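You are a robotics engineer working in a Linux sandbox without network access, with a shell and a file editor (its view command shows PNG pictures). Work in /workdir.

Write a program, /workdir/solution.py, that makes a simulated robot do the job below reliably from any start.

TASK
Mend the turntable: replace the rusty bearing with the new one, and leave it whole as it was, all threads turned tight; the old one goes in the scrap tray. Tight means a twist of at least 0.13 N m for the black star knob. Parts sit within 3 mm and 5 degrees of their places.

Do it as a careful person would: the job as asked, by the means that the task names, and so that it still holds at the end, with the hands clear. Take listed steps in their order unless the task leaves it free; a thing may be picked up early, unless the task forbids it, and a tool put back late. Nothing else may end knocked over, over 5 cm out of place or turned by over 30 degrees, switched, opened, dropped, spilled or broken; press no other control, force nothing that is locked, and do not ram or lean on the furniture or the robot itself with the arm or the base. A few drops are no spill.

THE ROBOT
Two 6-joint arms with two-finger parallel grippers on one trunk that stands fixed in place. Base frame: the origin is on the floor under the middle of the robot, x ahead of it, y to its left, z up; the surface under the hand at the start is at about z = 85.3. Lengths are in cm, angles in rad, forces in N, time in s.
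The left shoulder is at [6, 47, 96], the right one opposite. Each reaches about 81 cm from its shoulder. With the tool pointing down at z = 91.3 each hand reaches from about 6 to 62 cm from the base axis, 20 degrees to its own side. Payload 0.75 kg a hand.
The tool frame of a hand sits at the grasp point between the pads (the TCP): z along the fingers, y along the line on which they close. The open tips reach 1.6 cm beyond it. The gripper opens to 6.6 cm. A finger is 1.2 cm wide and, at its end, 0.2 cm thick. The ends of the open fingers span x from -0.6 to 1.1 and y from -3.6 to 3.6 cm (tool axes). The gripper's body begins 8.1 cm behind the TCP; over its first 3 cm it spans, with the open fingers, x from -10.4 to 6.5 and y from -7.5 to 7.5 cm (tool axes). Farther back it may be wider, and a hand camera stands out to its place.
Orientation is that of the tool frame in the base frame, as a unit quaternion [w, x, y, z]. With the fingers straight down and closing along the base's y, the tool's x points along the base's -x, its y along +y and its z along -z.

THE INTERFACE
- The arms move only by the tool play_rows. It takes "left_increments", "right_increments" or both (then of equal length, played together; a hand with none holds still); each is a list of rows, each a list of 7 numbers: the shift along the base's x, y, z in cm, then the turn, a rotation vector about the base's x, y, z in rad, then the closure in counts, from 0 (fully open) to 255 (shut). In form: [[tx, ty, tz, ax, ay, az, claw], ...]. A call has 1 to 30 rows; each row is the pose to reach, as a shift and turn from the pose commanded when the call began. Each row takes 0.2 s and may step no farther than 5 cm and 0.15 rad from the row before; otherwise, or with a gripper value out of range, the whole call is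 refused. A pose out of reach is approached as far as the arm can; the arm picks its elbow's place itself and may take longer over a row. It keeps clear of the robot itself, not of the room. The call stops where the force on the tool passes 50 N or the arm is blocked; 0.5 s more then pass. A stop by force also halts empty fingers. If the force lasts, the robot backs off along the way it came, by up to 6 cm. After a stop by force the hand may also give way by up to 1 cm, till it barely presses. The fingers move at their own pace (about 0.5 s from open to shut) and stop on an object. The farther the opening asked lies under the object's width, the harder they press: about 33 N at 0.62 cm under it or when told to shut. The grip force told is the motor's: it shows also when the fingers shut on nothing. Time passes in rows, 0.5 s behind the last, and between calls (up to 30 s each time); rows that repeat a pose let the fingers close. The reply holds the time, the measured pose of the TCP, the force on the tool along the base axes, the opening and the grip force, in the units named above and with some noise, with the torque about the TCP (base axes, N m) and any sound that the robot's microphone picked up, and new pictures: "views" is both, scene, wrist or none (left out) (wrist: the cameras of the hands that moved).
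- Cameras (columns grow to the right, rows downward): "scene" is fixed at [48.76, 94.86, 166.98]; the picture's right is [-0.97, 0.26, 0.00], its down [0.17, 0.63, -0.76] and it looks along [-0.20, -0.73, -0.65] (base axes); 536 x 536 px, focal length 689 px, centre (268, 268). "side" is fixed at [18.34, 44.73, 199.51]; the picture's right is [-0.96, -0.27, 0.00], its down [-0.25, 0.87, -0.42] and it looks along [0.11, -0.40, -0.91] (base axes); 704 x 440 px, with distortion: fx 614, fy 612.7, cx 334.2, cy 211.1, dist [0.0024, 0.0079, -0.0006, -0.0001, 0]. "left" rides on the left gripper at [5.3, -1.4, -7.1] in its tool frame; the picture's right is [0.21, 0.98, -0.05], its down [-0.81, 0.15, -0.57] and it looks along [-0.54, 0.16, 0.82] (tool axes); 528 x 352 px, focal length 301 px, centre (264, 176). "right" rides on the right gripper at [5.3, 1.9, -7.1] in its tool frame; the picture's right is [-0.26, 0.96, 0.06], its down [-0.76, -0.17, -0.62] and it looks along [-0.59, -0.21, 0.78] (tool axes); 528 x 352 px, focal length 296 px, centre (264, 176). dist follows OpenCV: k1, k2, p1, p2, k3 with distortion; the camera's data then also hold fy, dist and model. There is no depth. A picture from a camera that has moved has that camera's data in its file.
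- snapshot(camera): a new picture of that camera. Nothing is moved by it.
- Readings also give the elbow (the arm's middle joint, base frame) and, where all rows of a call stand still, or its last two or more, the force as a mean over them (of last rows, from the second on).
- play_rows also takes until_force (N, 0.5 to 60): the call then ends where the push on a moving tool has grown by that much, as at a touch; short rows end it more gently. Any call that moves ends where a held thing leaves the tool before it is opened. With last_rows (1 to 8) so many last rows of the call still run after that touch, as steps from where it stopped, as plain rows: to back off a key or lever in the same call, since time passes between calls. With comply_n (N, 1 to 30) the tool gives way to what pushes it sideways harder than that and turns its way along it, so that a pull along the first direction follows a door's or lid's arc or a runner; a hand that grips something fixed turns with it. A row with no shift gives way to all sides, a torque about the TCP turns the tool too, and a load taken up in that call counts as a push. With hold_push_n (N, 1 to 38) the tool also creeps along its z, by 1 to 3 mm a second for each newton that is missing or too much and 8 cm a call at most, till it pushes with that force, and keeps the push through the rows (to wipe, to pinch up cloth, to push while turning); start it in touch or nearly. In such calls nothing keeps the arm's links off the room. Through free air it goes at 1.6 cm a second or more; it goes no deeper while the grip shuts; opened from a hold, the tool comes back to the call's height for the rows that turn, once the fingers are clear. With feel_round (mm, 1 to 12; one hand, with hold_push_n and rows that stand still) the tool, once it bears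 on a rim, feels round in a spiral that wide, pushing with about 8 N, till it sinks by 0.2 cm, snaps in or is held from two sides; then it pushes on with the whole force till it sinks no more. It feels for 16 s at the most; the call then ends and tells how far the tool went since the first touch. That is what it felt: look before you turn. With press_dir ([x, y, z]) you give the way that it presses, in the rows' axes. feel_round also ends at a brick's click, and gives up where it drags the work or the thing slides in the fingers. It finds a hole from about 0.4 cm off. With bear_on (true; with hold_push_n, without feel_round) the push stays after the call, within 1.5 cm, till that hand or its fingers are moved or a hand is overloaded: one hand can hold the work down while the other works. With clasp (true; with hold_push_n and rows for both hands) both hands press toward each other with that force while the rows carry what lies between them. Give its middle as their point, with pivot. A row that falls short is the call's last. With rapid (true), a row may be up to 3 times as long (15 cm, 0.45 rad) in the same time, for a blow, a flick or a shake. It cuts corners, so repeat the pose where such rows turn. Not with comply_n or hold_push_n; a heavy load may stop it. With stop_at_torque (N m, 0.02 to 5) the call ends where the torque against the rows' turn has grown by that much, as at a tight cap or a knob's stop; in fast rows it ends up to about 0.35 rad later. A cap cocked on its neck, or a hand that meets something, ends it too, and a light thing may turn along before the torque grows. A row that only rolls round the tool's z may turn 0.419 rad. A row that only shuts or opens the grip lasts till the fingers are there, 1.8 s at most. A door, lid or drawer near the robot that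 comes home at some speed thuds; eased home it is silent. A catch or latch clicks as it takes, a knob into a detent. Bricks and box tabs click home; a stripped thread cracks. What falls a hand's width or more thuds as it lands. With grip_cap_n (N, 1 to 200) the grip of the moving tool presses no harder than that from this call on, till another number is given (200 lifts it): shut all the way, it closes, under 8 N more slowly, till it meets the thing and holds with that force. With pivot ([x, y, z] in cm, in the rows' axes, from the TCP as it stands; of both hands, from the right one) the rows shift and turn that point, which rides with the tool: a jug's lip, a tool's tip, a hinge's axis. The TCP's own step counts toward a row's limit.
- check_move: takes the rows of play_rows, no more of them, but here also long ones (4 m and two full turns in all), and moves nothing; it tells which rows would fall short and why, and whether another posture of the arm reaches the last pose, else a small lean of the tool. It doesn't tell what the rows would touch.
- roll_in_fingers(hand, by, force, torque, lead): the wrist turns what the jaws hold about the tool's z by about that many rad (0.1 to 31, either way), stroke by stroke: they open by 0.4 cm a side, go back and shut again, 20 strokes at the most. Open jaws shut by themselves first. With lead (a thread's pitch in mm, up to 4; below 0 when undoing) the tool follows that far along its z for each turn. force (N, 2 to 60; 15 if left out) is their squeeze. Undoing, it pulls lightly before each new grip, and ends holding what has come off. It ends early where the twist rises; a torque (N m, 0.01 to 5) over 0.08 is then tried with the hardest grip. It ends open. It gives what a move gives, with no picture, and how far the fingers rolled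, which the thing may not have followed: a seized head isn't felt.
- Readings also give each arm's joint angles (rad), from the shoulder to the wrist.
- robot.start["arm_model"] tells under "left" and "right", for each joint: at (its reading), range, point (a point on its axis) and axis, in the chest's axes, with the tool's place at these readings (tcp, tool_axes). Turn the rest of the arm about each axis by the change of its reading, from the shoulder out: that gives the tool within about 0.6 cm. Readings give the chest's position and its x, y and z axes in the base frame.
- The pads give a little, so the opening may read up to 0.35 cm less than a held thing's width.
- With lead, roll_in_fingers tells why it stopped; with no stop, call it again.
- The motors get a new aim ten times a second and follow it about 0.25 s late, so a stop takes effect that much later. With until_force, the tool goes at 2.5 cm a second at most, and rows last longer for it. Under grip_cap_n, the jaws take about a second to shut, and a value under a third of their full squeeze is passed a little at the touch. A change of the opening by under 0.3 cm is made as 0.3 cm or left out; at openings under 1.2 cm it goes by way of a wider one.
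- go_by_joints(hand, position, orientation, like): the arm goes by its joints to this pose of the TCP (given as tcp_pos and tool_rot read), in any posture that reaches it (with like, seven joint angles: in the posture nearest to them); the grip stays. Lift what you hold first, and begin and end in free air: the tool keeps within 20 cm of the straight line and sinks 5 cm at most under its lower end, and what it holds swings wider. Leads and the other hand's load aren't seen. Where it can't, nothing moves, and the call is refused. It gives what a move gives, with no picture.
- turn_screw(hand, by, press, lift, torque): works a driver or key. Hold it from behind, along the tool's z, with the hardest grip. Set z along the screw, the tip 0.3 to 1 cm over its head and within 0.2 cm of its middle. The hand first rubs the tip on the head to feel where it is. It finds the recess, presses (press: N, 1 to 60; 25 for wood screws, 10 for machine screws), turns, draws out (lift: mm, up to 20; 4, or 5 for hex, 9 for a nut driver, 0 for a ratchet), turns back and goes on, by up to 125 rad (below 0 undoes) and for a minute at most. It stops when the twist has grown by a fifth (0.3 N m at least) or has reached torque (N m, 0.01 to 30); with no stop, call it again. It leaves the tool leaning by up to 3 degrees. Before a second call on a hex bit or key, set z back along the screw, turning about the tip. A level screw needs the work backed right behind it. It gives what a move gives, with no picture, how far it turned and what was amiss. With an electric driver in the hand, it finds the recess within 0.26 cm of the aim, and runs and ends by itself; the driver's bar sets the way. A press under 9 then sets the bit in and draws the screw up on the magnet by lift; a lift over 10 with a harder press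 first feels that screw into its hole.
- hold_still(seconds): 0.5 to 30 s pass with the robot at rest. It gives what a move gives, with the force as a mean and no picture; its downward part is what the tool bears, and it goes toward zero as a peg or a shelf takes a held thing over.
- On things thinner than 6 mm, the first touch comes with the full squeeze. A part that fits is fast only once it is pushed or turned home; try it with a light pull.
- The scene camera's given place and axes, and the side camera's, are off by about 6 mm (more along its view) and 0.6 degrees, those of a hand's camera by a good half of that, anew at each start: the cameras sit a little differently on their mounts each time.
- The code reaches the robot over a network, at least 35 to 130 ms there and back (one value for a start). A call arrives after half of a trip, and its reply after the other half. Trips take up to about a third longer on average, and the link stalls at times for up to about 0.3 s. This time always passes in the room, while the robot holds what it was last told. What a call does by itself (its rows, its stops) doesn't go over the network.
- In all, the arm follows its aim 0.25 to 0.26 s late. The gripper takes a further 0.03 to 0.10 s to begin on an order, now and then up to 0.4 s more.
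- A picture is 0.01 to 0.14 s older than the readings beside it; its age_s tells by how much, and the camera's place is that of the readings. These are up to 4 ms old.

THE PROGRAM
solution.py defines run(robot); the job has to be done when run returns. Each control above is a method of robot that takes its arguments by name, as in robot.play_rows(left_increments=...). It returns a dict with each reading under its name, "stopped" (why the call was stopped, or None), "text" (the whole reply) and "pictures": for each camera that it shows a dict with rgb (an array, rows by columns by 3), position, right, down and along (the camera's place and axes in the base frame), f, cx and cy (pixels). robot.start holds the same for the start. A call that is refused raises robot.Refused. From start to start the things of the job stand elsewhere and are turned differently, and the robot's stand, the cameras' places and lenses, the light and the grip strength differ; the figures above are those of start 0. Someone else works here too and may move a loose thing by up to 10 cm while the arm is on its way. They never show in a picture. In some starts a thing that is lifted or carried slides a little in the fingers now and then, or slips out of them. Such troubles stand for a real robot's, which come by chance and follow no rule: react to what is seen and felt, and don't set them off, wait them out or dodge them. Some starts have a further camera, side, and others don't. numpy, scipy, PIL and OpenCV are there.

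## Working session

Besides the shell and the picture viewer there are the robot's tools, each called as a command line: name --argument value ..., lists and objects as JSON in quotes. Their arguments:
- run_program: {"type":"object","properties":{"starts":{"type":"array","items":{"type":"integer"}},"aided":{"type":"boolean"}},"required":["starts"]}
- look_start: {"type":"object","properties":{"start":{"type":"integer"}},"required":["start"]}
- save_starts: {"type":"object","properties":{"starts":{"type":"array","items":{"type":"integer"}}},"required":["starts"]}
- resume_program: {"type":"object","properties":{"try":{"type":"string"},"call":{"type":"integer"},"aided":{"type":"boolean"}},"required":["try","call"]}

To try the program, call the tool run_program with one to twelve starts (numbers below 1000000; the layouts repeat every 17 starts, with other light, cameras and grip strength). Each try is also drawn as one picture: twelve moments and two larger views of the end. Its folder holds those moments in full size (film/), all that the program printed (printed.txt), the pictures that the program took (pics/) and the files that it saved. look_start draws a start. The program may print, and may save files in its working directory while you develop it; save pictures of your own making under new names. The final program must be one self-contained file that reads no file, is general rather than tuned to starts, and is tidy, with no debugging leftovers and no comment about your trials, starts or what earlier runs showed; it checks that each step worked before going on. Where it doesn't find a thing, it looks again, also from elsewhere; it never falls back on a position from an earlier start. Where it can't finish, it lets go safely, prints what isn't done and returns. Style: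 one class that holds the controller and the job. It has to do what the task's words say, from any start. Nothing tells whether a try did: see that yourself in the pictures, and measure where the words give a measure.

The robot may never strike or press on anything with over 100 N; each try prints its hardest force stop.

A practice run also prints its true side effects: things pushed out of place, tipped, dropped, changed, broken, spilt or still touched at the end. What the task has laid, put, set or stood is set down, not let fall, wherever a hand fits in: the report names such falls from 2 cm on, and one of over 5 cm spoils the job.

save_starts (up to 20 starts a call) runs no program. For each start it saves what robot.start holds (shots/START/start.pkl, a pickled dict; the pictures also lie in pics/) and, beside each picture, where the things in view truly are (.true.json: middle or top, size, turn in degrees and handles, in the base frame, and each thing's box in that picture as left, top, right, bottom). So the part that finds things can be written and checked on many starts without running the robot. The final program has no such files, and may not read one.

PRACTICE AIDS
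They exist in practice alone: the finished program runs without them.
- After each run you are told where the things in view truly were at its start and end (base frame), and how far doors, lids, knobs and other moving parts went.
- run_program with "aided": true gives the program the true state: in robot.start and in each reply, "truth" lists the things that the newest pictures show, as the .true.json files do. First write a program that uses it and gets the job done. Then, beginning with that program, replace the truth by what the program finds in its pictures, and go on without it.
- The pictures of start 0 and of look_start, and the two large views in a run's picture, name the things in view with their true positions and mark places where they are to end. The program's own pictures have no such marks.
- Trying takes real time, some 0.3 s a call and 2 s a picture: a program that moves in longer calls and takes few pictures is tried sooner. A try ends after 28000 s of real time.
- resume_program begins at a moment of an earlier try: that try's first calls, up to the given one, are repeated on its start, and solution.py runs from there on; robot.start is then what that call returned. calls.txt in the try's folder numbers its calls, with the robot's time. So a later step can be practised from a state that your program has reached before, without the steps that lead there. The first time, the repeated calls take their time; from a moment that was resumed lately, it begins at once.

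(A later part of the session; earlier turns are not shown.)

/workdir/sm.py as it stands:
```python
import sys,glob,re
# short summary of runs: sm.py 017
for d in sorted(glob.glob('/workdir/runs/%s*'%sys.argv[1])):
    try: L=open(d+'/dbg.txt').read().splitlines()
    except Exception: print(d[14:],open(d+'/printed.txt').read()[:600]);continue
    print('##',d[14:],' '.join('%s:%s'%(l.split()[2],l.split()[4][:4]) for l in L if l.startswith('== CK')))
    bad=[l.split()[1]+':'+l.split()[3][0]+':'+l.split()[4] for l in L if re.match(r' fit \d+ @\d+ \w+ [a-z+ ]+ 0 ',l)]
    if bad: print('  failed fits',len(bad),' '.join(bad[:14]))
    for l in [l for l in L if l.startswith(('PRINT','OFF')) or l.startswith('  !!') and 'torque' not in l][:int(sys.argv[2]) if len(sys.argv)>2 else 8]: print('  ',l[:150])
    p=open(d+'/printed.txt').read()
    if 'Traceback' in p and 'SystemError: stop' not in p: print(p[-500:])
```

run_program --starts '[41,43,46,47,48,49,50,51,52,53,54,55]' --aided true

```text
start 41: the program ran to its end; ended at 1069 s after 589 calls; force stops 0; side effects: none; picture: runs/027_start41/film.png
truly, at the start (base frame, cm): turntable base middle [45.4, 13.5, 91.7], turned -95.0 degrees; new bearing middle [42.1, 36.7, 85.8], turned 1.0 degrees; aluminium turntable disc middle [45.4, 13.5, 92.3], turned -95.0 degrees; centring cone middle [45.4, 13.5, 94.7], turned -95.0 degrees; brass collar middle [45.4, 13.5, 96.5], turned -95.0 degrees; black star knob middle [45.4, 13.5, 98.8], turned 147.0 degrees; scrap top [40.0, -7.4, 85.4], turned -90.0 degrees; scrap tray middle [40.0, -7.4, 86.3], turned -90.0 degrees; second bench drawer middle [38.3, -10.6, 71.1], slid to 5.07 (shut 0.0, open 36.0)
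truly, at the end (base frame, cm): turntable base middle [45.8, 13.4, 91.7], turned -95.0 degrees; new bearing middle [45.8, 13.4, 88.8], turned -24.0 degrees; copper earth ring middle [45.8, 13.4, 90.3], turned -95.0 degrees; aluminium turntable disc middle [45.8, 13.4, 92.3], turned -101.0 degrees; centring cone middle [45.9, 13.4, 94.7], turned -96.0 degrees; brass collar middle [45.9, 13.4, 96.5], turned -95.0 degrees; black star knob middle [45.8, 13.4, 98.7], turned -6.0 degrees; rusty bearing middle [40.3, -7.0, 86.2], turned -168.0 degrees; scrap top [40.0, -7.4, 85.4], turned -90.0 degrees; blue leg of the angle gauge middle [66.5, -37.8, 86.3], turned to 0.0 degrees (shut 0.0, open 180.0); angle gauge middle [66.2, -37.8, 86.1], turned -81.0 degrees; scrap tray middle [40.0, -7.4, 86.3], turned -90.0 degrees; chipping hammer middle [68.2, -47.9, 86.2], turned -1.0 degrees; first bench drawer middle [47.9, 38.2, 71.1], slid to 0.0 (shut 0.0, open 36.0); pen cap middle [73.3, 20.7, 89.3], turned 83.0 degrees; rusty pry bar middle [76.8, 52.2, 89.5], turned -75.0 degrees
truly, parts that move: second bench drawer slides from 0 (shut) to 360 (open) mm: 50.7 at the start, 50.7 to 50.7 on the way, 50.7 at the end; first bench drawer slides from 0 (shut) to 360 (open) mm: 0 at the start, 0 to 0 on the way, 0 at the end; blue leg of the angle gauge turns from 0 (shut) to 180 (open) degrees: 0 at the start, 0 to 0 on the way, 0 at the end
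Trying again, as the disc is not where it was.
The turntable is mended and the rusty bearing is in the scrap tray.

start 43: the program ran to its end; ended at 1106 s after 627 calls; force stops 0; side effects: none; picture: runs/027_start43/film.png
truly, at the start (base frame, cm): turntable base middle [43.7, 6.1, 91.8], turned -94.0 degrees; new bearing middle [42.8, 19.2, 85.6], turned -100.0 degrees; aluminium turntable disc middle [43.7, 6.1, 92.4], turned -94.0 degrees; centring cone middle [43.7, 6.1, 95.0], turned -94.0 degrees; brass collar middle [43.7, 6.1, 96.9], turned -94.0 degrees; black star knob middle [43.7, 6.1, 99.3], turned -64.0 degrees; scrap top [36.9, -19.8, 85.1], turned -91.0 degrees; scrap tray middle [36.9, -19.8, 86.1], turned -91.0 degrees
truly, at the end (base frame, cm): turntable base middle [43.8, 6.1, 91.8], turned -94.0 degrees; new bearing middle [43.8, 6.1, 88.7], turned -121.0 degrees; copper earth ring middle [43.8, 6.1, 90.3], turned -91.0 degrees; aluminium turntable disc middle [43.9, 6.0, 92.4], turned -91.0 degrees; centring cone middle [43.8, 6.1, 95.0], turned -92.0 degrees; brass collar middle [43.8, 6.1, 96.9], turned -92.0 degrees; black star knob middle [43.8, 6.1, 99.2], turned -39.0 degrees; rusty bearing middle [37.4, -19.3, 86.0], turned -162.0 degrees; scrap top [36.9, -19.8, 85.1], turned -91.0 degrees; scrap tray middle [36.9, -19.8, 86.1], turned -91.0 degrees; blue leg of the angle gauge middle [63.4, -47.1, 86.0], turned to 0.0 degrees (shut 0.0, open 180.0); angle gauge middle [63.2, -47.1, 85.8], turned -83.0 degrees; first bench drawer middle [45.6, 30.8, 70.8], slid to 0.0 (shut 0.0, open 36.0); steel rule middle [67.3, -25.4, 84.8], turned 161.0 degrees; chipping hammer middle [65.7, -56.4,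 86.0], turned -6.0 degrees; second bench drawer middle [42.2, -18.5, 70.8], slid to 0.0 (shut 0.0, open 36.0)
truly, parts that move: first bench drawer slides from 0 (shut) to 360 (open) mm: 0 at the start, 0 to 0 on the way, 0 at the end; second bench drawer slides from 0 (shut) to 360 (open) mm: 0 at the start, 0 to 0 on the way, 0 at the end; blue leg of the angle gauge turns from 0 (shut) to 180 (open) degrees: 0 at the start, 0 to 0 on the way, 0 at the end
Trying again, as the fingers did not get hold of the knob.
The turntable is mended and the rusty bearing is in the scrap tray.

start 46: the program ran to its end; ended at 1179 s after 653 calls; force stops 0; side effects: none; picture: runs/027_start46/film.png
truly, at the start (base frame, cm): turntable base middle [43.2, 13.2, 91.9], turned -89.0 degrees; new bearing middle [35.5, 30.5, 86.2], turned 126.0 degrees; aluminium turntable disc middle [43.2, 13.2, 92.5], turned -89.0 degrees; centring cone middle [43.2, 13.2, 94.8], turned -89.0 degrees; brass collar middle [43.2, 13.2, 96.5], turned -89.0 degrees; black star knob middle [43.2, 13.2, 98.6], turned -89.0 degrees; scrap top [37.1, -13.9, 85.8], turned -91.0 degrees; scrap tray middle [37.1, -13.9, 86.7], turned -91.0 degrees; second bench drawer middle [44.0, -11.4, 71.5], slid to 0.0 (shut 0.0, open 36.0)
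truly, at the end (base frame, cm): turntable base middle [43.7, 13.3, 91.9], turned -86.0 degrees; aluminium turntable disc middle [43.8, 13.3, 92.5], turned -87.0 degrees; centring cone middle [43.7, 13.3, 94.8], turned -87.0 degrees; brass collar middle [43.8, 13.3, 96.5], turned -87.0 degrees; black star knob middle [43.7, 13.3, 98.6], turned -56.0 degrees; rusty bearing middle [37.4, -13.8, 86.6], turned -167.0 degrees; scrap top [37.1, -13.9, 85.8], turned -91.0 degrees; scrap tray middle [37.1, -13.9, 86.7], turned -91.0 degrees; blue leg of the angle gauge middle [64.4, -33.1, 86.6], turned to 0.0 degrees (shut 0.0, open 180.0); angle gauge middle [64.2, -33.0, 86.4], turned -115.0 degrees; first bench drawer middle [42.7, 38.0, 71.5], slid to 0.0 (shut 0.0, open 36.0); rusty pry bar middle [69.8, 55.3, 89.9], turned -69.0 degrees; chipping hammer middle [71.0, -46.9, 86.7], turned -1.0 degrees; pen cap middle [70.0, 23.6, 89.7], turned 88.0 degrees; loose paper sheet middle [71.8, 47.9, 85.5], its own corners [[58.1, 59.8, 85.5], [65.2, 31.0, 85.5], [85.6, 36.1, 85.4], [78.4, 64.9, 85.5]], 100% lying open; part-used welding rod middle [75.1, 34.6, 85.6], turned -166.0 degrees
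truly, parts that move: second bench drawer slides from 0 (shut) to 360 (open) mm: 0 at the start, 0 to 0 on the way, 0 at the end; first bench drawer slides from 0 (shut) to 360 (open) mm: 0 at the start, 0 to 0 on the way, 0 at the end; blue leg of the angle gauge turns from 0 (shut) to 180 (open) degrees: 0 at the start, 0 to 0 on the way, 0 at the end; third bench drawer slides from 0 (shut) to 360 (open) mm: 0 at the start, 0 to 0 on the way, 0 at the end
Trying again, as the knob is not where it was.
The turntable is mended and the rusty bearing is in the scrap tray.

start 47: the program ran to its end; ended at 876 s after 658 calls; force stops 0; side effects: none; picture: runs/027_start47/film.png
truly, at the start (base frame, cm): turntable base middle [47.9, 14.1, 92.5], turned -93.0 degrees; new bearing middle [41.8, 32.4, 86.2], turned 74.0 degrees; aluminium turntable disc middle [47.9, 14.1, 93.1], turned -93.0 degrees; centring cone middle [47.9, 14.1, 95.7], turned -93.0 degrees; brass collar middle [47.9, 14.1, 97.6], turned -93.0 degrees; black star knob middle [47.9, 14.1, 100.1], turned 126.0 degrees; scrap top [48.8, -14.0, 85.7], turned -110.0 degrees; scrap tray middle [48.8, -14.0, 86.7], turned -110.0 degrees; second bench drawer middle [42.5, -10.2, 71.4], slid to 4.39 (shut 0.0, open 36.0)
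truly, at the end (base frame, cm): turntable base middle [47.8, 14.1, 92.5], turned -93.0 degrees; new bearing middle [41.8, 32.4, 86.2], turned 74.0 degrees; aluminium turntable disc middle [47.8, 14.1, 93.1], turned -93.0 degrees; centring cone middle [47.8, 14.1, 95.7], turned -93.0 degrees; brass collar middle [47.8, 14.1, 97.6], turned -90.0 degrees; black star knob middle [53.6, 31.1, 86.8], turned -78.0 degrees; scrap top [48.8, -14.0, 85.7], turned -110.0 degrees; scrap tray middle [48.8, -14.0, 86.7], turned -110.0 degrees; blue leg of the angle gauge middle [63.7, -34.8, 86.6], turned to 0.0 degrees (shut 0.0, open 180.0); angle gauge middle [63.5, -34.9, 86.4], turned -80.0 degrees; first bench drawer middle [49.3, 38.9, 71.4], slid to 0.0 (shut 0.0, open 36.0); steel rule middle [70.2, -20.4, 85.4], turned -164.0 degrees; pen cap middle [75.5, 23.8, 89.4], turned 89.0 degrees; chipping hammer middle [73.7, -53.8, 86.6], turned 37.0 degrees
truly, parts that move: second bench drawer slides from 0 (shut) to 360 (open) mm: 43.9 at the start, 43.9 to 43.9 on the way, 43.9 at the end; blue leg of the angle gauge turns from 0 (shut) to 180 (open) degrees: 0 at the start, 0 to 0 on the way, 0 at the end; first bench drawer slides from 0 (shut) to 360 (open) mm: 0 at the start, 0 to 0 on the way, 0 at the end; third bench drawer slides from 0 (shut) to 360 (open) mm: 0 at the start, 0 to 0 on the way, 0 at the end; clipboard clip turns from 0 (shut) to 24 (open) degrees: 0.5 at the start, 0.5 to 0.5 on the way, 0.5 at the end
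Trying again, as the collar has slipped out of the fingers.
Trying again, as the collar is nowhere to be seen.
Trying again, as the collar is nowhere to be seen.
Trying again, as the collar is nowhere to be seen.
Trying again, as the collar is nowhere to be seen.
Trying again, as the collar is nowhere to be seen.
Stopped, as the collar is nowhere to be seen. Not done: take off the collar; take off the cone; take off the disc; take off the copper ring; put the rusty bearing in the scrap tray; put on the new bearing; put on the copper ring; put on the disc; put on the cone; put on the collar; screw the knob tight.

start 48: the program ran to its end; ended at 1081 s after 592 calls; force stops 0; side effects: none; picture: runs/027_start48/film.png
truly, at the start (base frame, cm): turntable base middle [40.8, 16.0, 92.2], turned -88.0 degrees; new bearing middle [37.1, 33.2, 86.4], turned 81.0 degrees; aluminium turntable disc middle [40.8, 16.0, 92.8], turned -88.0 degrees; centring cone middle [40.8, 16.0, 95.2], turned -88.0 degrees; brass collar middle [40.8, 16.0, 96.9], turned -88.0 degrees; black star knob middle [40.8, 16.0, 99.1], turned -88.0 degrees; scrap top [44.6, -9.2, 86.0], turned -106.0 degrees; tacked tee joint middle [46.2, -67.3, 90.3], turned -80.0 degrees; pen cap middle [67.4, 26.5, 89.8], turned 90.0 degrees; steel welding plate middle [47.5, -74.8, 86.8], turned -88.0 degrees; first bench drawer middle [40.2, 40.8, 71.6], slid to 0.0 (shut 0.0, open 36.0)
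truly, at the end (base frame, cm): turntable base middle [41.3, 15.9, 92.2], turned -86.0 degrees; new bearing middle [41.3, 15.9, 89.3], turned 62.0 degrees; aluminium turntable disc middle [41.2, 15.9, 92.8], turned -88.0 degrees; centring cone middle [41.3, 15.9, 95.2], turned -87.0 degrees; brass collar middle [41.3, 15.9, 96.9], turned -87.0 degrees; black star knob middle [41.3, 15.9, 99.1], turned -34.0 degrees; rusty bearing middle [44.8, -8.9, 86.8], turned -179.0 degrees; scrap top [44.6, -9.2, 86.0], turned -106.0 degrees; pen cap middle [67.4, 26.5, 89.8], turned 90.0 degrees; scrap tray middle [44.6, -9.2, 87.0], turned -106.0 degrees; tacked tee joint middle [46.2, -67.3, 90.3], turned -80.0 degrees; chipping hammer middle [68.9, -43.9, 86.8], turned 0.0 degrees; rusty pry bar middle [67.1, 58.2, 90.0], turned -68.0 degrees; blue leg of the angle gauge middle [68.1, -31.2, 86.7], turned to 0.0 degrees (shut 0.0, open 180.0); angle gauge middle [67.8, -31.2, 86.6], turned -74.0 degrees; first bench drawer middle [40.2, 40.8, 71.6], slid to 0.0 (shut 0.0, open 36.0)
truly, parts that move: first bench drawer slides from 0 (shut) to 360 (open) mm: 0 at the start, 0 to 0 on the way, 0 at the end; second bench drawer slides from 0 (shut) to 360 (open) mm: 0 at the start, 0 to 0 on the way, 0 at the end; blue leg of the angle gauge turns from 0 (shut) to 180 (open) degrees: 0 at the start, 0 to 0 on the way, 0 at the end
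The turntable is mended and the rusty bearing is in the scrap tray.

start 49: the program ran to its end; ended at 1046 s after 598 calls; force stops 0; side effects: none; picture: runs/027_start49/film.png
truly, at the start (base frame, cm): turntable base middle [45.5, 7.1, 92.3], turned -88.0 degrees; new bearing middle [42.4, 25.5, 86.7], turned -79.0 degrees; aluminium turntable disc middle [45.5, 7.1, 92.9], turned -88.0 degrees; centring cone middle [45.5, 7.1, 95.1], turned -88.0 degrees; brass collar middle [45.5, 7.1, 96.8], turned -88.0 degrees; black star knob middle [45.5, 7.1, 98.9], turned -88.0 degrees; scrap top [40.7, -9.1, 86.3], turned -110.0 degrees; scrap tray middle [40.7, -9.1, 87.3], turned -110.0 degrees
truly, at the end (base frame, cm): turntable base middle [45.3, 7.6, 92.3], turned -87.0 degrees; new bearing middle [45.3, 7.6, 89.5], turned -89.0 degrees; copper earth ring middle [45.3, 7.6, 91.0], turned -89.0 degrees; aluminium turntable disc middle [45.4, 7.6, 92.9], turned -89.0 degrees; centring cone middle [45.3, 7.6, 95.1], turned -89.0 degrees; brass collar middle [45.3, 7.6, 96.8], turned -91.0 degrees; black star knob middle [45.3, 7.6, 98.9], turned 32.0 degrees; rusty bearing middle [41.3, -8.8, 87.1], turned -141.0 degrees; scrap top [40.7, -9.1, 86.3], turned -110.0 degrees; scrap tray middle [40.7, -9.1, 87.3], turned -110.0 degrees; first bench drawer middle [45.0, 31.9, 72.0], slid to 0.0 (shut 0.0, open 36.0); rusty pry bar middle [72.0, 49.2, 90.5], turned -68.0 degrees; blue leg of the angle gauge middle [73.7, -39.6, 87.1], turned to 0.0 degrees (shut 0.0, open 180.0); angle gauge middle [73.4, -39.7, 86.9], turned -82.0 degrees; chipping hammer middle [73.4, -52.9, 87.3], turned 0.0 degrees; second bench drawer middle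 [46.4, -17.5, 72.0], slid to 0.0 (shut 0.0, open 36.0)
truly, parts that move: first bench drawer slides from 0 (shut) to 360 (open) mm: 0 at the start, 0 to 0 on the way, 0 at the end; second bench drawer slides from 0 (shut) to 360 (open) mm: 0 at the start, 0 to 0 on the way, 0 at the end; blue leg of the angle gauge turns from 0 (shut) to 180 (open) degrees: 0 at the start, 0 to 0 on the way, 0 at the end
Trying again, as the rusty bearing has slipped out of the fingers.
The turntable is mended and the rusty bearing is in the scrap tray.

start 50: the program ran to its end; ended at 1114 s after 603 calls; force stops 0; side effects: none; picture: runs/027_start50/film.png
truly, at the start (base frame, cm): turntable base middle [38.9, 15.0, 92.6], turned -93.0 degrees; new bearing middle [34.9, 31.1, 86.4], turned 51.0 degrees; aluminium turntable disc middle [38.9, 15.0, 93.2], turned -93.0 degrees; centring cone middle [38.9, 15.0, 95.7], turned -93.0 degrees; brass collar middle [38.9, 15.0, 97.6], turned -93.0 degrees; black star knob middle [38.9, 15.0, 100.1], turned -62.0 degrees; scrap top [38.7, -18.1, 86.0], turned -72.0 degrees; tacked tee joint middle [38.2, -67.4, 90.2], turned -85.0 degrees; steel welding plate middle [38.8, -76.1, 86.7], turned -93.0 degrees; chipping hammer middle [62.4, -46.9, 86.9], turned -5.0 degrees; scrap tray middle [38.7, -18.1, 86.9], turned -72.0 degrees; blue leg of the angle gauge middle [59.8, -37.3, 86.8], turned to 0.0 degrees (shut 0.0, open 180.0); angle gauge middle [59.6, -37.3, 86.6], turned -90.0 degrees
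truly, at the end (base frame, cm): turntable base middle [39.2, 14.9, 92.6], turned -93.0 degrees; new bearing middle [39.1, 14.9, 89.6], turned 32.0 degrees; copper earth ring middle [39.1, 14.9, 91.1], turned -90.0 degrees; aluminium turntable disc middle [39.2, 14.9, 93.2], turned -88.0 degrees; centring cone middle [39.1, 14.9, 95.7], turned -88.0 degrees; brass collar middle [39.1, 14.9, 97.6], turned -88.0 degrees; black star knob middle [39.2, 14.9, 99.9], turned 11.0 degrees; rusty bearing middle [39.3, -17.8, 86.8], turned -149.0 degrees; scrap top [38.7, -18.1, 86.0], turned -72.0 degrees; scrap tray middle [38.7, -18.1, 86.9], turned -72.0 degrees; blue leg of the angle gauge middle [59.8, -37.3, 86.8], turned to 0.0 degrees (shut 0.0, open 180.0); angle gauge middle [59.6, -37.3, 86.6], turned -90.0 degrees; chipping hammer middle [62.4, -46.9, 86.9], turned -5.0 degrees; pen cap middle [66.3, 23.4, 89.8], turned 84.0 degrees; rusty pry bar middle [68.3, 55.1, 90.0], turned -73.0 degrees; first bench drawer middle [40.2, 39.8, 71.6], slid to 0.0 (shut 0.0, open 36.0)
truly, parts that move: blue leg of the angle gauge turns from 0 (shut) to 180 (open) degrees: 0 at the start, 0 to 0 on the way, 0 at the end; second bench drawer slides from 0 (shut) to 360 (open) mm: 0 at the start, 0 to 0 on the way, 0 at the end; first bench drawer slides from 0 (shut) to 360 (open) mm: 0 at the start, 0 to 0 on the way, 0 at the end
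The turntable is mended and the rusty bearing is in the scrap tray.

start 51: the program ran to its end; ended at 1182 s after 651 calls; force stops 0; side effects: none; picture: runs/027_start51/film.png
truly, at the start (base frame, cm): turntable base middle [45.3, 7.0, 92.3], turned -89.0 degrees; new bearing middle [42.5, 28.9, 86.1], turned -52.0 degrees; aluminium turntable disc middle [45.3, 7.0, 92.9], turned -89.0 degrees; centring cone middle [45.3, 7.0, 95.4], turned -89.0 degrees; brass collar middle [45.3, 7.0, 97.3], turned -89.0 degrees; black star knob middle [45.3, 7.0, 99.7], turned 1.0 degrees; scrap top [41.7, -21.0, 85.6], turned -91.0 degrees; scrap tray middle [41.7, -21.0, 86.6], turned -91.0 degrees
truly, at the end (base frame, cm): turntable base middle [45.3, 7.1, 92.3], turned -89.0 degrees; aluminium turntable disc middle [45.3, 7.1, 92.9], turned -90.0 degrees; centring cone middle [45.3, 7.1, 95.4], turned -89.0 degrees; brass collar middle [45.3, 7.1, 97.3], turned -130.0 degrees; black star knob middle [45.3, 7.1, 99.6], turned 25.0 degrees; rusty bearing middle [41.9, -20.6, 86.5], turned -156.0 degrees; scrap top [41.7, -21.0, 85.6], turned -91.0 degrees; scrap tray middle [41.7, -21.0, 86.6], turned -91.0 degrees; first bench drawer middle [44.9, 31.8, 71.3], slid to 0.0 (shut 0.0, open 36.0); blue leg of the angle gauge middle [72.3, -42.8, 86.6], turned to 0.0 degrees (shut 0.0, open 180.0); rusty pry bar middle [71.9, 49.0, 89.8], turned -69.0 degrees; angle gauge middle [72.1, -42.9, 86.4], turned -72.0 degrees; second bench drawer middle [46.0, -17.6, 71.3], slid to 0.0 (shut 0.0, open 36.0); chipping hammer middle [72.9, -53.2, 86.5], turned -1.0 degrees; loose paper sheet middle [74.0, 41.6, 85.3], its own corners [[60.3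, 53.5, 85.3], [67.4, 24.7, 85.3], [87.8, 29.7, 85.3], [80.7, 58.5, 85.4]], 100% lying open; pen cap middle [71.9, 17.2, 89.6], turned 88.0 degrees
truly, parts that move: first bench drawer slides from 0 (shut) to 360 (open) mm: 0 at the start, 0 to 0 on the way, 0 at the end; second bench drawer slides from 0 (shut) to 360 (open) mm: 0 at the start, 0 to 0 on the way, 0 at the end; blue leg of the angle gauge turns from 0 (shut) to 180 (open) degrees: 0 at the start, 0 to 0 on the way, 0 at the end
Trying again, as the collar is not where it was.
The turntable is mended and the rusty bearing is in the scrap tray.

start 52: the program ran to its end; ended at 1004 s after 548 calls; force stops 0; side effects: none; picture: runs/027_start52/film.png
truly, at the start (base frame, cm): turntable base middle [42.5, 11.1, 91.3], turned -86.0 degrees; new bearing middle [36.3, 27.8, 85.8], turned 36.0 degrees; aluminium turntable disc middle [42.5, 11.1, 91.9], turned -86.0 degrees; centring cone middle [42.5, 11.1, 94.1], turned -86.0 degrees; brass collar middle [42.5, 11.1, 95.8], turned -86.0 degrees; black star knob middle [42.5, 11.1, 98.1], turned -163.0 degrees; scrap top [48.3, -13.5, 85.4], turned -100.0 degrees; scrap tray middle [48.3, -13.5, 86.3], turned -100.0 degrees; second bench drawer middle [44.3, -13.4, 71.1], slid to 0.0 (shut 0.0, open 36.0)
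truly, at the end (base frame, cm): turntable base middle [42.7, 11.3, 91.3], turned -87.0 degrees; new bearing middle [42.6, 11.3, 88.6], turned 31.0 degrees; copper earth ring middle [42.7, 11.2, 90.0], turned -89.0 degrees; aluminium turntable disc middle [42.7, 11.3, 91.9], turned -89.0 degrees; centring cone middle [42.7, 11.3, 94.1], turned -89.0 degrees; brass collar middle [42.7, 11.3, 95.8], turned -88.0 degrees; black star knob middle [42.7, 11.3, 97.9], turned -50.0 degrees; rusty bearing middle [48.6, -13.3, 86.2], turned -163.0 degrees; scrap top [48.3, -13.5, 85.4], turned -100.0 degrees; scrap tray middle [48.3, -13.5, 86.3], turned -100.0 degrees; blue leg of the angle gauge middle [65.5, -34.3, 86.2], turned to 0.0 degrees (shut 0.0, open 180.0); angle gauge middle [65.3, -34.3, 86.0], turned -110.0 degrees; chipping hammer middle [68.4, -46.3, 86.3], turned -24.0 degrees; rusty pry bar middle [67.4, 54.2, 89.6], turned -66.0 degrees; pen cap middle [68.7, 22.5, 89.5], turned 90.0 degrees; loose paper sheet middle [69.8, 46.9, 85.1], its own corners [[55.6, 58.3, 85.1], [63.9, 29.7, 85.1], [84.0, 35.6, 85.1], [75.8, 64.1, 85.2]], 100% lying open
truly, parts that move: second bench drawer slides from 0 (shut) to 360 (open) mm: 0 at the start, 0 to 0 on the way, 0 at the end; first bench drawer slides from 0 (shut) to 360 (open) mm: 0 at the start, 0 to 0 on the way, 0 at the end; blue leg of the angle gauge turns from 0 (shut) to 180 (open) degrees: 0 at the start, 0 to 0 on the way, 0 at the end
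The turntable is mended and the rusty bearing is in the scrap tray.

start 53: the program ran to its end; ended at 1150 s after 634 calls; force stops 0; side effects: none; picture: runs/027_start53/film.png
truly, at the start (base frame, cm): turntable base middle [46.7, 9.0, 90.5], turned -83.0 degrees; new bearing middle [42.0, 25.3, 85.0], turned -46.0 degrees; aluminium turntable disc middle [46.7, 9.0, 91.1], turned -83.0 degrees; centring cone middle [46.7, 9.0, 93.3], turned -83.0 degrees; brass collar middle [46.7, 9.0, 94.9], turned -83.0 degrees; black star knob middle [46.7, 9.0, 96.9], turned -83.0 degrees; scrap top [48.8, -13.5, 84.7], turned -73.0 degrees; scrap tray middle [48.8, -13.5, 85.7], turned -73.0 degrees
truly, at the end (base frame, cm): turntable base middle [46.8, 9.5, 90.5], turned -78.0 degrees; new bearing middle [46.8, 9.5, 87.8], turned -60.0 degrees; copper earth ring middle [46.9, 9.5, 89.2], turned -81.0 degrees; aluminium turntable disc middle [46.9, 9.5, 91.1], turned -84.0 degrees; centring cone middle [46.9, 9.5, 93.3], turned -81.0 degrees; brass collar middle [46.9, 9.5, 94.9], turned -85.0 degrees; black star knob middle [46.8, 9.5, 96.9], turned 35.0 degrees; rusty bearing middle [49.1, -13.3, 85.4], turned -137.0 degrees; scrap top [48.8, -13.5, 84.7], turned -73.0 degrees; scrap tray middle [48.8, -13.5, 85.7], turned -73.0 degrees; first bench drawer middle [38.6, 33.0, 70.3], slid to 5.52 (shut 0.0, open 36.0); blue leg of the angle gauge middle [69.3, -37.0, 85.6], turned to 0.0 degrees (shut 0.0, open 180.0); angle gauge middle [69.0, -37.0, 85.4], turned -88.0 degrees; rusty pry bar middle [69.5, 53.2, 88.8], turned -63.0 degrees; pen cap middle [72.5, 21.6, 88.6], turned 93.0 degrees; loose paper sheet middle [72.2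, 46.1, 84.3], its own corners [[57.4, 56.7, 84.3], [67.1, 28.6, 84.4], [87.0, 35.5, 84.3], [77.3, 63.5, 84.4]], 100% lying open
truly, parts that move: first bench drawer slides from 0 (shut) to 360 (open) mm: 55.2 at the start, 55.2 to 55.2 on the way, 55.2 at the end; second bench drawer slides from 0 (shut) to 360 (open) mm: 0 at the start, 0 to 0 on the way, 0 at the end; blue leg of the angle gauge turns from 0 (shut) to 180 (open) degrees: 0 at the start, 0 to 0 on the way, 0 at the end
Trying again, as the new bearing is not down on its seat.
The turntable is mended and the rusty bearing is in the scrap tray.

start 54: the program ran to its end; ended at 1105 s after 633 calls; force stops 0; side effects: none; picture: runs/027_start54/film.png
truly, at the start (base frame, cm): turntable base middle [47.2, 8.6, 91.4], turned -86.0 degrees; new bearing middle [38.9, 27.2, 85.4], turned 140.0 degrees; aluminium turntable disc middle [47.2, 8.6, 92.1], turned -86.0 degrees; centring cone middle [47.2, 8.6, 94.5], turned -86.0 degrees; brass collar middle [47.2, 8.6, 96.3], turned -86.0 degrees; black star knob middle [47.2, 8.6, 98.5], turned -86.0 degrees; scrap top [52.0, -17.9, 85.0], turned -69.0 degrees; scrap tray middle [52.0, -17.9, 85.9], turned -69.0 degrees
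truly, at the end (base frame, cm): turntable base middle [47.5, 8.7, 91.4], turned -83.0 degrees; aluminium turntable disc middle [47.5, 8.7, 92.1], turned -87.0 degrees; centring cone middle [47.5, 8.7, 94.5], turned -87.0 degrees; brass collar middle [47.5, 8.7, 96.3], turned -87.0 degrees; black star knob middle [47.5, 8.7, 98.5], turned -43.0 degrees; rusty bearing middle [52.3, -18.0, 85.8], turned -127.0 degrees; scrap top [52.0, -17.9, 85.0], turned -69.0 degrees; scrap tray middle [52.0, -17.9, 85.9], turned -69.0 degrees; first bench drawer middle [45.7, 33.4, 70.6], slid to 0.0 (shut 0.0, open 36.0); rusty pry bar middle [71.9, 51.8, 89.1], turned -66.0 degrees; blue leg of the angle gauge middle [74.0, -37.1, 85.8], turned to 0.0 degrees (shut 0.0, open 180.0); angle gauge middle [73.8, -37.1, 85.6], turned -86.0 degrees; pen cap middle [73.6, 20.2, 89.0], turned 92.0 degrees; loose paper sheet middle [74.3, 44.6, 84.6], its own corners [[60.0, 55.8, 84.6], [68.4, 27.4, 84.7], [88.6, 33.3, 84.6], [80.2, 61.8, 84.7]], 100% lying open; second bench drawer middle [49.1, -15.9, 70.6], slid to 0.0 (shut 0.0, open 36.0)
truly, parts that move: first bench drawer slides from 0 (shut) to 360 (open) mm: 0 at the start, 0 to 0 on the way, 0 at the end; second bench drawer slides from 0 (shut) to 360 (open) mm: 0 at the start, 0 to 0 on the way, 0 at the end; blue leg of the angle gauge turns from 0 (shut) to 180 (open) degrees: 0 at the start, 0 to 0 on the way, 0 at the end
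Trying again, as the collar has slipped out of the fingers.
The turntable is mended and the rusty bearing is in the scrap tray.

start 55: the program ran to its end; ended at 1085 s after 606 calls; force stops 0; side effects: none; picture: runs/027_start55/film.png
truly, at the start (base frame, cm): turntable base middle [37.8, 13.5, 92.0], turned -92.0 degrees; new bearing middle [33.5, 31.5, 85.7], turned 91.0 degrees; aluminium turntable disc middle [37.8, 13.5, 92.6], turned -92.0 degrees; centring cone middle [37.8, 13.5, 95.1], turned -92.0 degrees; brass collar middle [37.8, 13.5, 97.0], turned -92.0 degrees; black star knob middle [37.8, 13.5, 99.3], turned -92.0 degrees; scrap top [34.4, -3.1, 85.3], turned -79.0 degrees; tacked tee joint middle [38.1, -69.7, 89.2], turned -84.0 degrees; scrap tray middle [34.4, -3.1, 86.2], turned -79.0 degrees; chipping hammer middle [62.0, -48.0, 86.2], turned -4.0 degrees; steel welding plate middle [38.8, -77.5, 86.0], turned -92.0 degrees; pen cap middle [65.0, 22.3, 89.3], turned 85.0 degrees; blue leg of the angle gauge middle [60.3, -32.6, 86.1], turned to 0.0 degrees (shut 0.0, open 180.0); angle gauge middle [60.1, -32.5, 85.9], turned -109.0 degrees
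truly, at the end (base frame, cm): turntable base middle [37.8, 14.0, 92.0], turned -91.0 degrees; new bearing middle [37.8, 13.9, 88.9], turned 70.0 degrees; copper earth ring middle [37.8, 14.0, 90.5], turned -91.0 degrees; aluminium turntable disc middle [37.8, 13.9, 92.6], turned -91.0 degrees; centring cone middle [37.8, 14.0, 95.1], turned -92.0 degrees; brass collar middle [37.8, 14.0, 97.0], turned -92.0 degrees; black star knob middle [37.8, 14.0, 99.3], turned -88.0 degrees; rusty bearing middle [34.9, -2.7, 86.1], turned -167.0 degrees; scrap top [34.6, -2.9, 85.3], turned -79.0 degrees; blue leg of the angle gauge middle [60.3, -32.6, 86.1], turned to 0.0 degrees (shut 0.0, open 180.0); angle gauge middle [60.1, -32.5, 85.9], turned -109.0 degrees; chipping hammer middle [62.0, -48.0, 86.2], turned -4.0 degrees; rusty pry bar middle [66.7, 54.0, 89.4], turned -72.0 degrees; pen cap middle [65.0, 22.3, 89.3], turned 85.0 degrees; first bench drawer middle [38.7, 38.3, 70.9], slid to 0.0 (shut 0.0, open 36.0); steel rule middle [60.3, -17.8, 84.9], turned -178.0 degrees
truly, parts that move: blue leg of the angle gauge turns from 0 (shut) to 180 (open) degrees: 0 at the start, 0 to 0 on the way, 0 at the end; first bench drawer slides from 0 (shut) to 360 (open) mm: 0 at the start, 0 to 0 on the way, 0 at the end; second bench drawer slides from 0 (shut) to 360 (open) mm: 0 at the start, 0 to 0 on the way, 0 at the end
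Trying again, as the fingers did not get hold of the knob.
The turntable is mended and the rusty bearing is in the scrap tray.
```

```bash
cd /workdir; python3 sm.py 027 4 | cut -c1-170; grep -n -B8 -A14 -m1 'PRINT' runs/027_start47/dbg.txt | cut -c1-190
```

```text
## 027_start41 0:base 17:new 39:knob 149:coll 166:cone 184:disc 204:copp 223:rust 299:new 341:copp 369:disc 405:cone 431:coll 457:knob
  failed fits 3 108:l:disc 109:l:disc 110:l:disc
   OFF41 left [-0.08  0.11  0.8 ] [ 0.63  0.5   0.92  0.17  1.61 -1.01]
   OFF51 right [ 0.19 -0.01  0.76] [ 0.88  0.75  1.23  0.63  0.48 -0.9 ]
   OFF234 right [ 0.03 -0.06  0.74] [ 0.88  0.75  1.24  0.62  0.48 -0.89]
   OFF309 right [0.07 0.01 0.7 ] [ 0.98  0.21  1.66  0.02  0.58 -0.09]
## 027_start43 0:base 17:new 39:knob 151:coll 168:cone 187:disc 209:copp 231:rust 312:new 373:copp 404:disc 446:cone 472:coll 495:knob
   OFF49 right [0.2  0.08 0.73] [ 0.87  0.52  1.67  0.84  0.27 -0.98]
   OFF69 left [-0.15 -0.05 -0.7 ] [ 0.75  0.38  1.3   0.2   1.05 -0.26]
   PRINT Trying again, as the fingers did not get hold of the knob.
   OFF85 right [ 0.2  -0.04  0.75] [ 0.87  0.52  1.67  0.85  0.27 -0.98]
## 027_start46 0:base 17:new 51:knob 162:coll 177:cone 197:disc 218:copp 238:rust 318:new 368:copp 399:disc 434:cone 462:coll 495:knob
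   OFF53 left [0.16 0.09 0.7 ] [ 0.68  0.41  1.08  0.14  1.5  -0.87]
   OFF62 right [ 0.2  -0.    0.75] [ 0.96  0.69  1.34  0.52  0.36 -0.66]
   OFF247 right [ 0.22 -0.04  0.79] [ 0.95  0.69  1.34  0.51  0.36 -0.65]
   PRINT Trying again, as the knob is not where it was.
## 027_start47 0:base 17:new 39:knob 156:coll
   OFF41 left [-0.1  0.   0.9] [ 0.61  0.4   1.06  0.14  1.38 -0.32]
     !! 165 play_rows stopped in row 5 (left hand): the held thing left the tool; the commanded pose is now the measured one ['stopped in row 5 (left han
   PRINT Trying again, as the collar has slipped out of the fingers.
   PRINT Trying again, as the collar is nowhere to be seen.
## 027_start48 0:base 17:new 39:knob 147:coll 162:cone 180:disc 200:copp 219:rust 307:new 352:copp 380:disc 411:cone 439:coll 467:knob
   OFF49 right [ 0.17 -0.1   0.78] [ 1.02  0.71  1.3   0.4   0.35 -0.61]
   OFF228 right [ 0.14 -0.01  0.76] [ 1.02  0.7   1.31  0.4   0.35 -0.6 ]
   OFF550 right [0.16 0.01 0.81] [ 1.01  0.72  1.28  0.42  0.36 -0.63]
   PRINT The turntable is mended and the rusty bearing is in the scrap tray.
## 027_start49 0:base 17:new 39:knob 136:coll 157:cone 178:disc 204:copp 224:rust 336:new 384:copp 412:disc 439:cone 467:coll 492:knob
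   OFF236 right [0.17 0.1  0.7 ] [ 0.85  0.56  1.56  0.75  0.29 -0.97]
     !! 261 play_rows stopped in row 9 (left hand): the held thing left the tool; the commanded pose is now the measured one ['stopped in row 9 (left han
   PRINT Trying again, as the rusty bearing has slipped out of the fingers.
   OFF280 right [0.26 0.09 0.68] [ 0.86  0.57  1.55  0.75  0.29 -0.97]
## 027_start50 0:base 17:new 39:knob 135:coll 154:cone 172:disc 191:copp 211:rust 291:new 342:copp 373:disc 414:cone 441:coll 464:knob
   OFF472 left [ 0.09 -0.21  0.98] [ 0.82  0.28  1.24 -0.11  1.54  1.05]
   PRINT The turntable is mended and the rusty bearing is in the scrap tray.
## 027_start51 0:base 17:new 39:knob 130:coll 153:cone 175:disc 198:copp 222:rust 305:new 379:copp 408:disc 440:cone 483:coll 521:knob
  failed fits 2 107:r:new 156:l:collar
   OFF49 right [ 0.16 -0.11  0.85] [ 0.83  0.54  1.62  0.89  0.26 -1.07]
   OFF131 left [-0.13 -0.39  0.82] [ 0.81  0.42  1.16 -0.04  1.15 -0.  ]
   OFF138 left [-0.02 -0.   -0.7 ] [ 0.8   0.45  1.26 -0.04  1.04 -0.01]
   OFF237 right [ 0.21 -0.    0.8 ] [ 0.83  0.54  1.61  0.91  0.27 -1.1 ]
## 027_start52 0:base 17:new 39:knob 127:coll 146:cone 166:disc 185:copp 204:rust 270:new 319:copp 345:disc 376:cone 403:coll 427:knob
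  failed fits 1 47:l:stack
   OFF435 left [-0.09 -0.3   0.66] [ 0.84  0.47  1.04 -0.15  1.52  1.05]
   PRINT The turntable is mended and the rusty bearing is in the scrap tray.
## 027_start53 0:base 17:new 39:knob 174:coll 191:cone 209:disc 227:copp 246:rust 321:new 387:copp 414:disc 440:cone 466:coll 491:knob
   OFF49 right [0.15 0.11 0.81] [ 0.82  0.67  1.42  0.81  0.38 -0.98]
   OFF256 right [0.1  0.08 0.79] [ 0.82  0.66  1.42  0.83  0.38 -1.01]
   PRINT Trying again, as the new bearing is not down on its seat.
   OFF500 left [-0.07 -0.27  1.05] [ 0.85  0.62  0.82 -0.29  1.55  1.16]
## 027_start54 0:base 17:new 39:knob 152:coll 171:cone 193:disc 211:copp 231:rust 309:new 354:copp 382:disc 412:cone 444:coll 483:knob
   OFF41 left [-0.11 -0.02  1.13] [ 0.6   0.48  1.03  0.42  1.32 -0.94]
   OFF391 left [-0.12 -0.28  0.8 ] [ 0.74  0.4   1.16  0.04  1.14 -0.  ]
     !! 453 play_rows stopped in row 6 (left hand): the held thing left the tool; the commanded pose is now the measured one ['stopped in row 6 (left han
   PRINT Trying again, as the collar has slipped out of the fingers.
## 027_start55 0:base 17:new 39:knob 175:coll 190:cone 208:disc 226:copp 245:rust 328:new 367:copp 394:disc 420:cone 445:coll 472:knob
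   PRINT Trying again, as the fingers did not get hold of the knob.
   OFF564 right [ 0.17 -0.04  0.73] [ 1.06  0.6   1.52  0.29  0.23 -0.32]
   PRINT The turntable is mended and the rusty bearing is in the scrap tray.
91- fit 42 @159 right stack 0.884 [48.25 14.07 94.62] d [-0.01 -0.01  0.  ] tilt 0.0 T [47.8 14.1 94.5] 0 age 0
92- fit 43 @159 left collar 0.983 [48.25 14.06 96.93] d [ 0.01 -0.   -0.03] tilt 0.0 T [47.8 14.1 96.9] 0 age 0
93- fit 44 @159 right collar 0.979 [48.24 14.06 96.94] d [-0.   -0.    0.01] tilt 0.0 T [47.8 14.1 96.9] 0 age 0
94-T162 collar z 11.18 L 0.6 1 [ 0.04 -0.02 -0.11] [ 2. -1.] 97.3 0 [47.8 14.1 85.4] -93.0
95-T163 collar z 12.00 L 1.1 1 [ 0.02 -0.06 -0.19] [5. 2.] 98.1 0 [47.8 14.1 85.4] -93.0
96-T164 collar z 13.74 L 2.0 1 [ 0.14 -0.06 -0.06] [-1.  4.] 100.0 0 [47.8 14.1 85.4] -93.0
97- spot collar [48.  39.5 85.5]
98-  !! 165 play_rows stopped in row 5 (left hand): the held thing left the tool; the commanded pose is now the measured one ['stopped in row 5 (left hand): the held thing left the tool; the
99:PRINT Trying again, as the collar has slipped out of the fingers.
100- at @170 left collar 0.0 None [46.43 17.3  85.5 ] tilt 0 (array([47.8, 14.1, 97.6]), 0)
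101- at @173 scene collar 0.218 0 [ 50.67 -19.18  86.88] tilt 90 (array([47.8, 14.1, 97.6]), 0)
102- at @177 right collar 0.0 0 [ 50.17 -19.93  85.5 ] tilt 0 (array([47.8, 14.1, 97.6]), 0)
103- at @181 scene collar 0.202 0.706 [35.97 23.45 85.5 ] tilt 0 (array([47.8, 14.1, 97.6]), 0)
104- at @185 left collar 0.202 0 [35.96 23.48 85.5 ] tilt 0 (array([47.8, 14.1, 97.6]), 0)
105- at @189 scene collar 0.282 0.706 [35.95 23.48 85.5 ] tilt 0 (array([47.8, 14.1, 97.6]), 0)
106- at @193 left collar 0.202 0.0 [35.96 23.51 85.5 ] tilt 0 (array([47.8, 14.1, 97.6]), 0)
107- at @197 scene collar 0.471 0.706 [35.96 23.5  85.5 ] tilt 0 (array([47.8, 14.1, 97.6]), 0)
108- at @201 left collar 0.202 0 [35.96 23.53 85.5 ] tilt 0 (array([47.8, 14.1, 97.6]), 0)
109- at @205 scene collar 0.247 0.618 [35.97 23.51 85.5 ] tilt 0 (array([47.8, 14.1, 97.6]), 0)
110- at @205 scene collar 0.261 0 [ 54.04 -10.14  85.5 ] tilt 0 (array([47.8, 14.1, 97.6]), 0)
111- at @209 right collar 0.0 0 [ 54.04 -10.39  85.5 ] tilt 0 (array([47.8, 14.1, 97.6]), 0)
112- at @213 left collar 0.202 0 [35.96 23.54 85.5 ] tilt 0 (array([47.8, 14.1, 97.6]), 0)
113- at @217 scene collar 0.282 0.706 [35.97 23.55 85.5 ] tilt 0 (array([47.8, 14.1, 97.6]), 0)
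```

```bash
cd /workdir && cat dev/tt.py; python3 dev/tt.py 027_start47 'brass collar' 160 167 | cut -c1-130; python3 dev/tt.py 027_start49 'rusty bearing' 256 266 | cut -c1-130;  python3 dev/tt.py 027_start54 'brass collar' 449 458 | cut -c1-130; for r in 43 55; do grep -B7 -A5 -m1 'PRINT' runs/027_start$r/dbg.txt | cut -c1-170; echo; done; grep -B3 -A6 -m1 'PRINT' runs/027_start49/dbg.txt | cut -c1-170
```

```text
import sys,pickle,numpy as np
# tt.py run name lo hi: true track of a thing
C=pickle.load(open('/workdir/runs/%s/calls.pkl'%sys.argv[1],'rb'));last=None
for n,name,k,o in C:
    if not int(sys.argv[3])<=n<=int(sys.argv[4]): continue
    t=o.get('truth') or []
    for x in (t['things'] if isinstance(t,dict) else t):
        if sys.argv[2] in x['name']:
            v=(x['centre'],x['foot_top_z'],x['tilt'],x['yaw'])
            if v!=last: print(n,name[:4],*v,o.get('left_tcp_pos'),o.get('left_width'),[l for l in o['text'].splitlines() if 'sound' in l])
            last=v
160 play [47.8, 14.1, 97.6] [96.9, 98.4] 0 -93.0 [47.66, 14.79, 98.84] 6.58 []
162 play [47.8, 14.1, 98.0] [97.3, 98.8] 0 -92.0 [47.68, 14.73, 99.13] 2.64 []
163 play [47.8, 14.1, 98.9] [98.1, 99.6] 0 -92.0 [47.64, 14.7, 100.0] 2.64 []
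164 play [47.9, 14.0, 100.7] [100.0, 101.5] 0 -92.0 [47.72, 14.61, 101.84] 2.64 []
165 play [47.8, 14.1, 97.6] [96.9, 98.4] 0 -90.0 [47.56, 19.7, 105.36] 0.0 []
256 play [45.4, 7.4, 93.6] [92.8, 94.5] 1 -100.0 [45.37, 7.93, 94.99] 4.74 []
257 play [45.5, 7.4, 94.0] [93.1, 94.8] 1 -101.0 [45.37, 7.92, 95.33] 4.74 []
259 play [45.5, 7.4, 94.3] [93.4, 95.1] 1 -100.0 [45.37, 7.9, 95.67] 4.74 []
260 play [45.5, 7.4, 94.6] [93.8, 95.4] 1 -101.0 [45.37, 7.9, 96.01] 4.74 []
261 play [45.4, 7.4, 94.7] [93.9, 95.5] 0 -93.0 [45.7, 7.36, 98.18] 1.09 []
449 play [46.4, 33.5, 85.3] [84.6, 86.0] 0 -64.0 [46.14, 34.04, 86.64] 6.6 []
451 play [46.4, 33.5, 85.3] [84.6, 86.0] 0 -63.0 [46.1, 33.91, 86.82] 2.49 []
452 play [46.4, 33.4, 86.7] [86.0, 87.5] 0 -63.0 [46.12, 33.85, 88.24] 2.49 []
453 play [45.7, 29.0, 85.3] [84.6, 86.0] 0 -68.0 [46.53, 25.63, 97.39] 0.0 []
T51 knob z 12.49 L 0.2 1 [0.   0.   0.04] [ 1. -2.] 97.9 0 [43.7  6.1 84.7] -94.0 tw -0.09 lag 0.004 w 3.55 -41.0
T55 knob z 12.55 L 0.2 1 [ 0.02 -0.09  0.05] [ 1. -2.] 97.9 0 [43.7  6.1 84.7] -94.0 tw -0.13 lag 0.007 w 3.55 13.0
 fit 28 @57 left stack 0.893 [43.75  6.08 96.23] d [-0.01 -0.09  0.01] tilt 0.0 T [43.7  6.1 96.2] 0 age 0
 fit 29 @57 left knob 0.894 [43.75  6.07 98.03] d [-0.   -0.01  0.02] tilt 0.0 T [43.7  6.1 97.9] 0 age 0
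T60 knob z 12.66 L 0.2 1 [0.05 0.03 0.1 ] [-6. -5.] 98.0 0 [43.7  6.1 84.7] -94.0 tw -0.10 lag 0.006 w 3.55 133.0
T66 knob z 12.65 L 0.2 1 [-0.05 -0.14  0.06] [-3.  2.] 98.0 0 [43.7  6.1 84.7] -94.0 tw -0.14 lag 0.009 w 3.63 -161.0
OFF69 left [-0.15 -0.05 -0.7 ] [ 0.75  0.38  1.3   0.2   1.05 -0.26]
PRINT Trying again, as the fingers did not get hold of the knob.
 fit 30 @76 left stack 0.868 [43.75  6.13 96.23] d [0.01 0.05 0.  ] tilt 0.0 T [43.7  6.1 96.2] 0 age 0
 fit 31 @76 right stack 0.899 [43.78  6.15 96.23] d [ 0.02  0.02 -0.  ] tilt 0.0 T [43.7  6.1 96.2] 0 age 0
 fit 32 @76 left knob 0.874 [43.77  6.15 98.08] d [-0.01  0.   -0.04] tilt 0.0 T [43.7  6.1 98. ] 0 age 0
 fit 33 @76 right knob 0.971 [43.78  6.15 98.07] d [ 0.01 -0.   -0.01] tilt 0.0 T [43.7  6.1 98. ] 0 age 0
OFF85 right [ 0.2  -0.04  0.75] [ 0.87  0.52  1.67  0.85  0.27 -0.98]

 fit 27 @43 right knob 0.884 [37.53 13.86 97.98] d [-0.   -0.01 -0.01] tilt 0.0 T [37.8 13.5 97.9] 0 age 0
T51 knob z 12.35 L 0.2 1 [-0.   -0.01  0.01] [ 1. -1.] 97.9 0 [37.8 13.5 84.9] -92.0 tw -0.21 lag 0.009 w 3.54 -69.0
T55 knob z 12.39 L 0.2 1 [ 0.02 -0.12 -0.01] [ 2. -1.] 97.9 0 [37.8 13.5 84.9] -92.0 tw -0.13 lag 0.019 w 3.54 12.0
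 fit 28 @57 left stack 0.816 [37.48 13.8  96.35] d [-0.05 -0.07 -0.01] tilt 0.0 T [37.8 13.5 96.3] 0 age 0
 fit 29 @57 left knob 0.866 [37.49 13.77 98.02] d [ 0.01 -0.02 -0.  ] tilt 0.0 T [37.8 13.5 97.9] 0 age 0
T60 knob z 12.42 L 0.2 1 [ 0.06  0.05 -0.01] [-5. -5.] 98.0 0 [37.8 13.5 84.9] -92.0 tw -0.13 lag 0.019 w 3.56 132.0
T64 knob z 12.45 L 0.2 1 [0.03 0.04 0.  ] [ 2. -1.] 98.0 0 [37.7 13.5 84.9] -92.0 tw -0.07 lag 0.005 w 3.77 -158.0
PRINT Trying again, as the fingers did not get hold of the knob.
 fit 30 @71 left stack 0.912 [37.52 13.85 96.34] d [ 0.03  0.07 -0.  ] tilt 0.0 T [37.7 13.5 96.3] 0 age 0
 fit 31 @71 right stack 0.862 [37.5  13.85 96.34] d [-0.01 -0.    0.  ] tilt 0.0 T [37.7 13.5 96.3] 0 age 0
 fit 32 @71 left knob 0.929 [37.52 13.85 98.11] d [0.01 0.01 0.01] tilt 0.0 T [37.8 13.5 98. ] 0 age 0
 fit 33 @71 right knob 0.877 [37.53 13.85 98.08] d [ 0.01 -0.01 -0.02] tilt 0.0 T [37.8 13.5 98. ] 0 age 0
T79 knob z 12.41 L 0.2 1 [-0.03  0.07 -0.  ] [ 2. -0.] 98.0 0 [37.8 13.6 84.9] -92.0 tw -0.11 lag 0.002 w 3.56 -135.0

T259 rusty  z 7.99 L 9.6 3 [ 0.06  0.2  -0.02] [-6. 20.] 93.4 1 [45.4  7.4 85.9] -88.0
T260 rusty  z 8.35 L 9.6 3 [ 0.06  0.2  -0.03] [-7. 19.] 93.8 1 [45.4  7.4 85.9] -88.0
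  !! 261 play_rows stopped in row 9 (left hand): the held thing left the tool; the commanded pose is now the measured one ['stopped in row 9 (left hand): the held thing l
PRINT Trying again, as the rusty bearing has slipped out of the fingers.
 fit 68 @268 right base 0.945 [45.1   7.21 85.99] d [ 0.02  0.17 -0.01] tilt 0.0 T [45.4  7.4 85.9] 0 age 0
 fit 69 @268 left base 0.73 [45.1   7.22 85.98] d [-0.    0.01 -0.  ] tilt 0.0 T [45.4  7.4 85.9] 0 age 0
 fit 70 @268 right rusty  0.851 [45.11  7.22 93.92] d [ 0.    0.01 -0.03] tilt 0.0 T [45.4  7.4 93.9] 0 age 0
 fit 71 @268 left rusty  0.855 [45.12  7.19 93.94] d [ 0.01 -0.03  0.02] tilt 0.0 T [45.4  7.4 93.9] 0 age 0
 fit 72 @271 left base 0.844 [45.12  7.25 86.  ] d [ 0.    0.04 -0.  ] tilt 0.0 T [45.4  7.4 85.9] 0 age 0
 fit 73 @271 right base 0.986 [45.13  7.23 86.  ] d [ 0.   -0.02 -0.  ] tilt 0.0 T [45.4  7.4 85.9] 0 age 0
```

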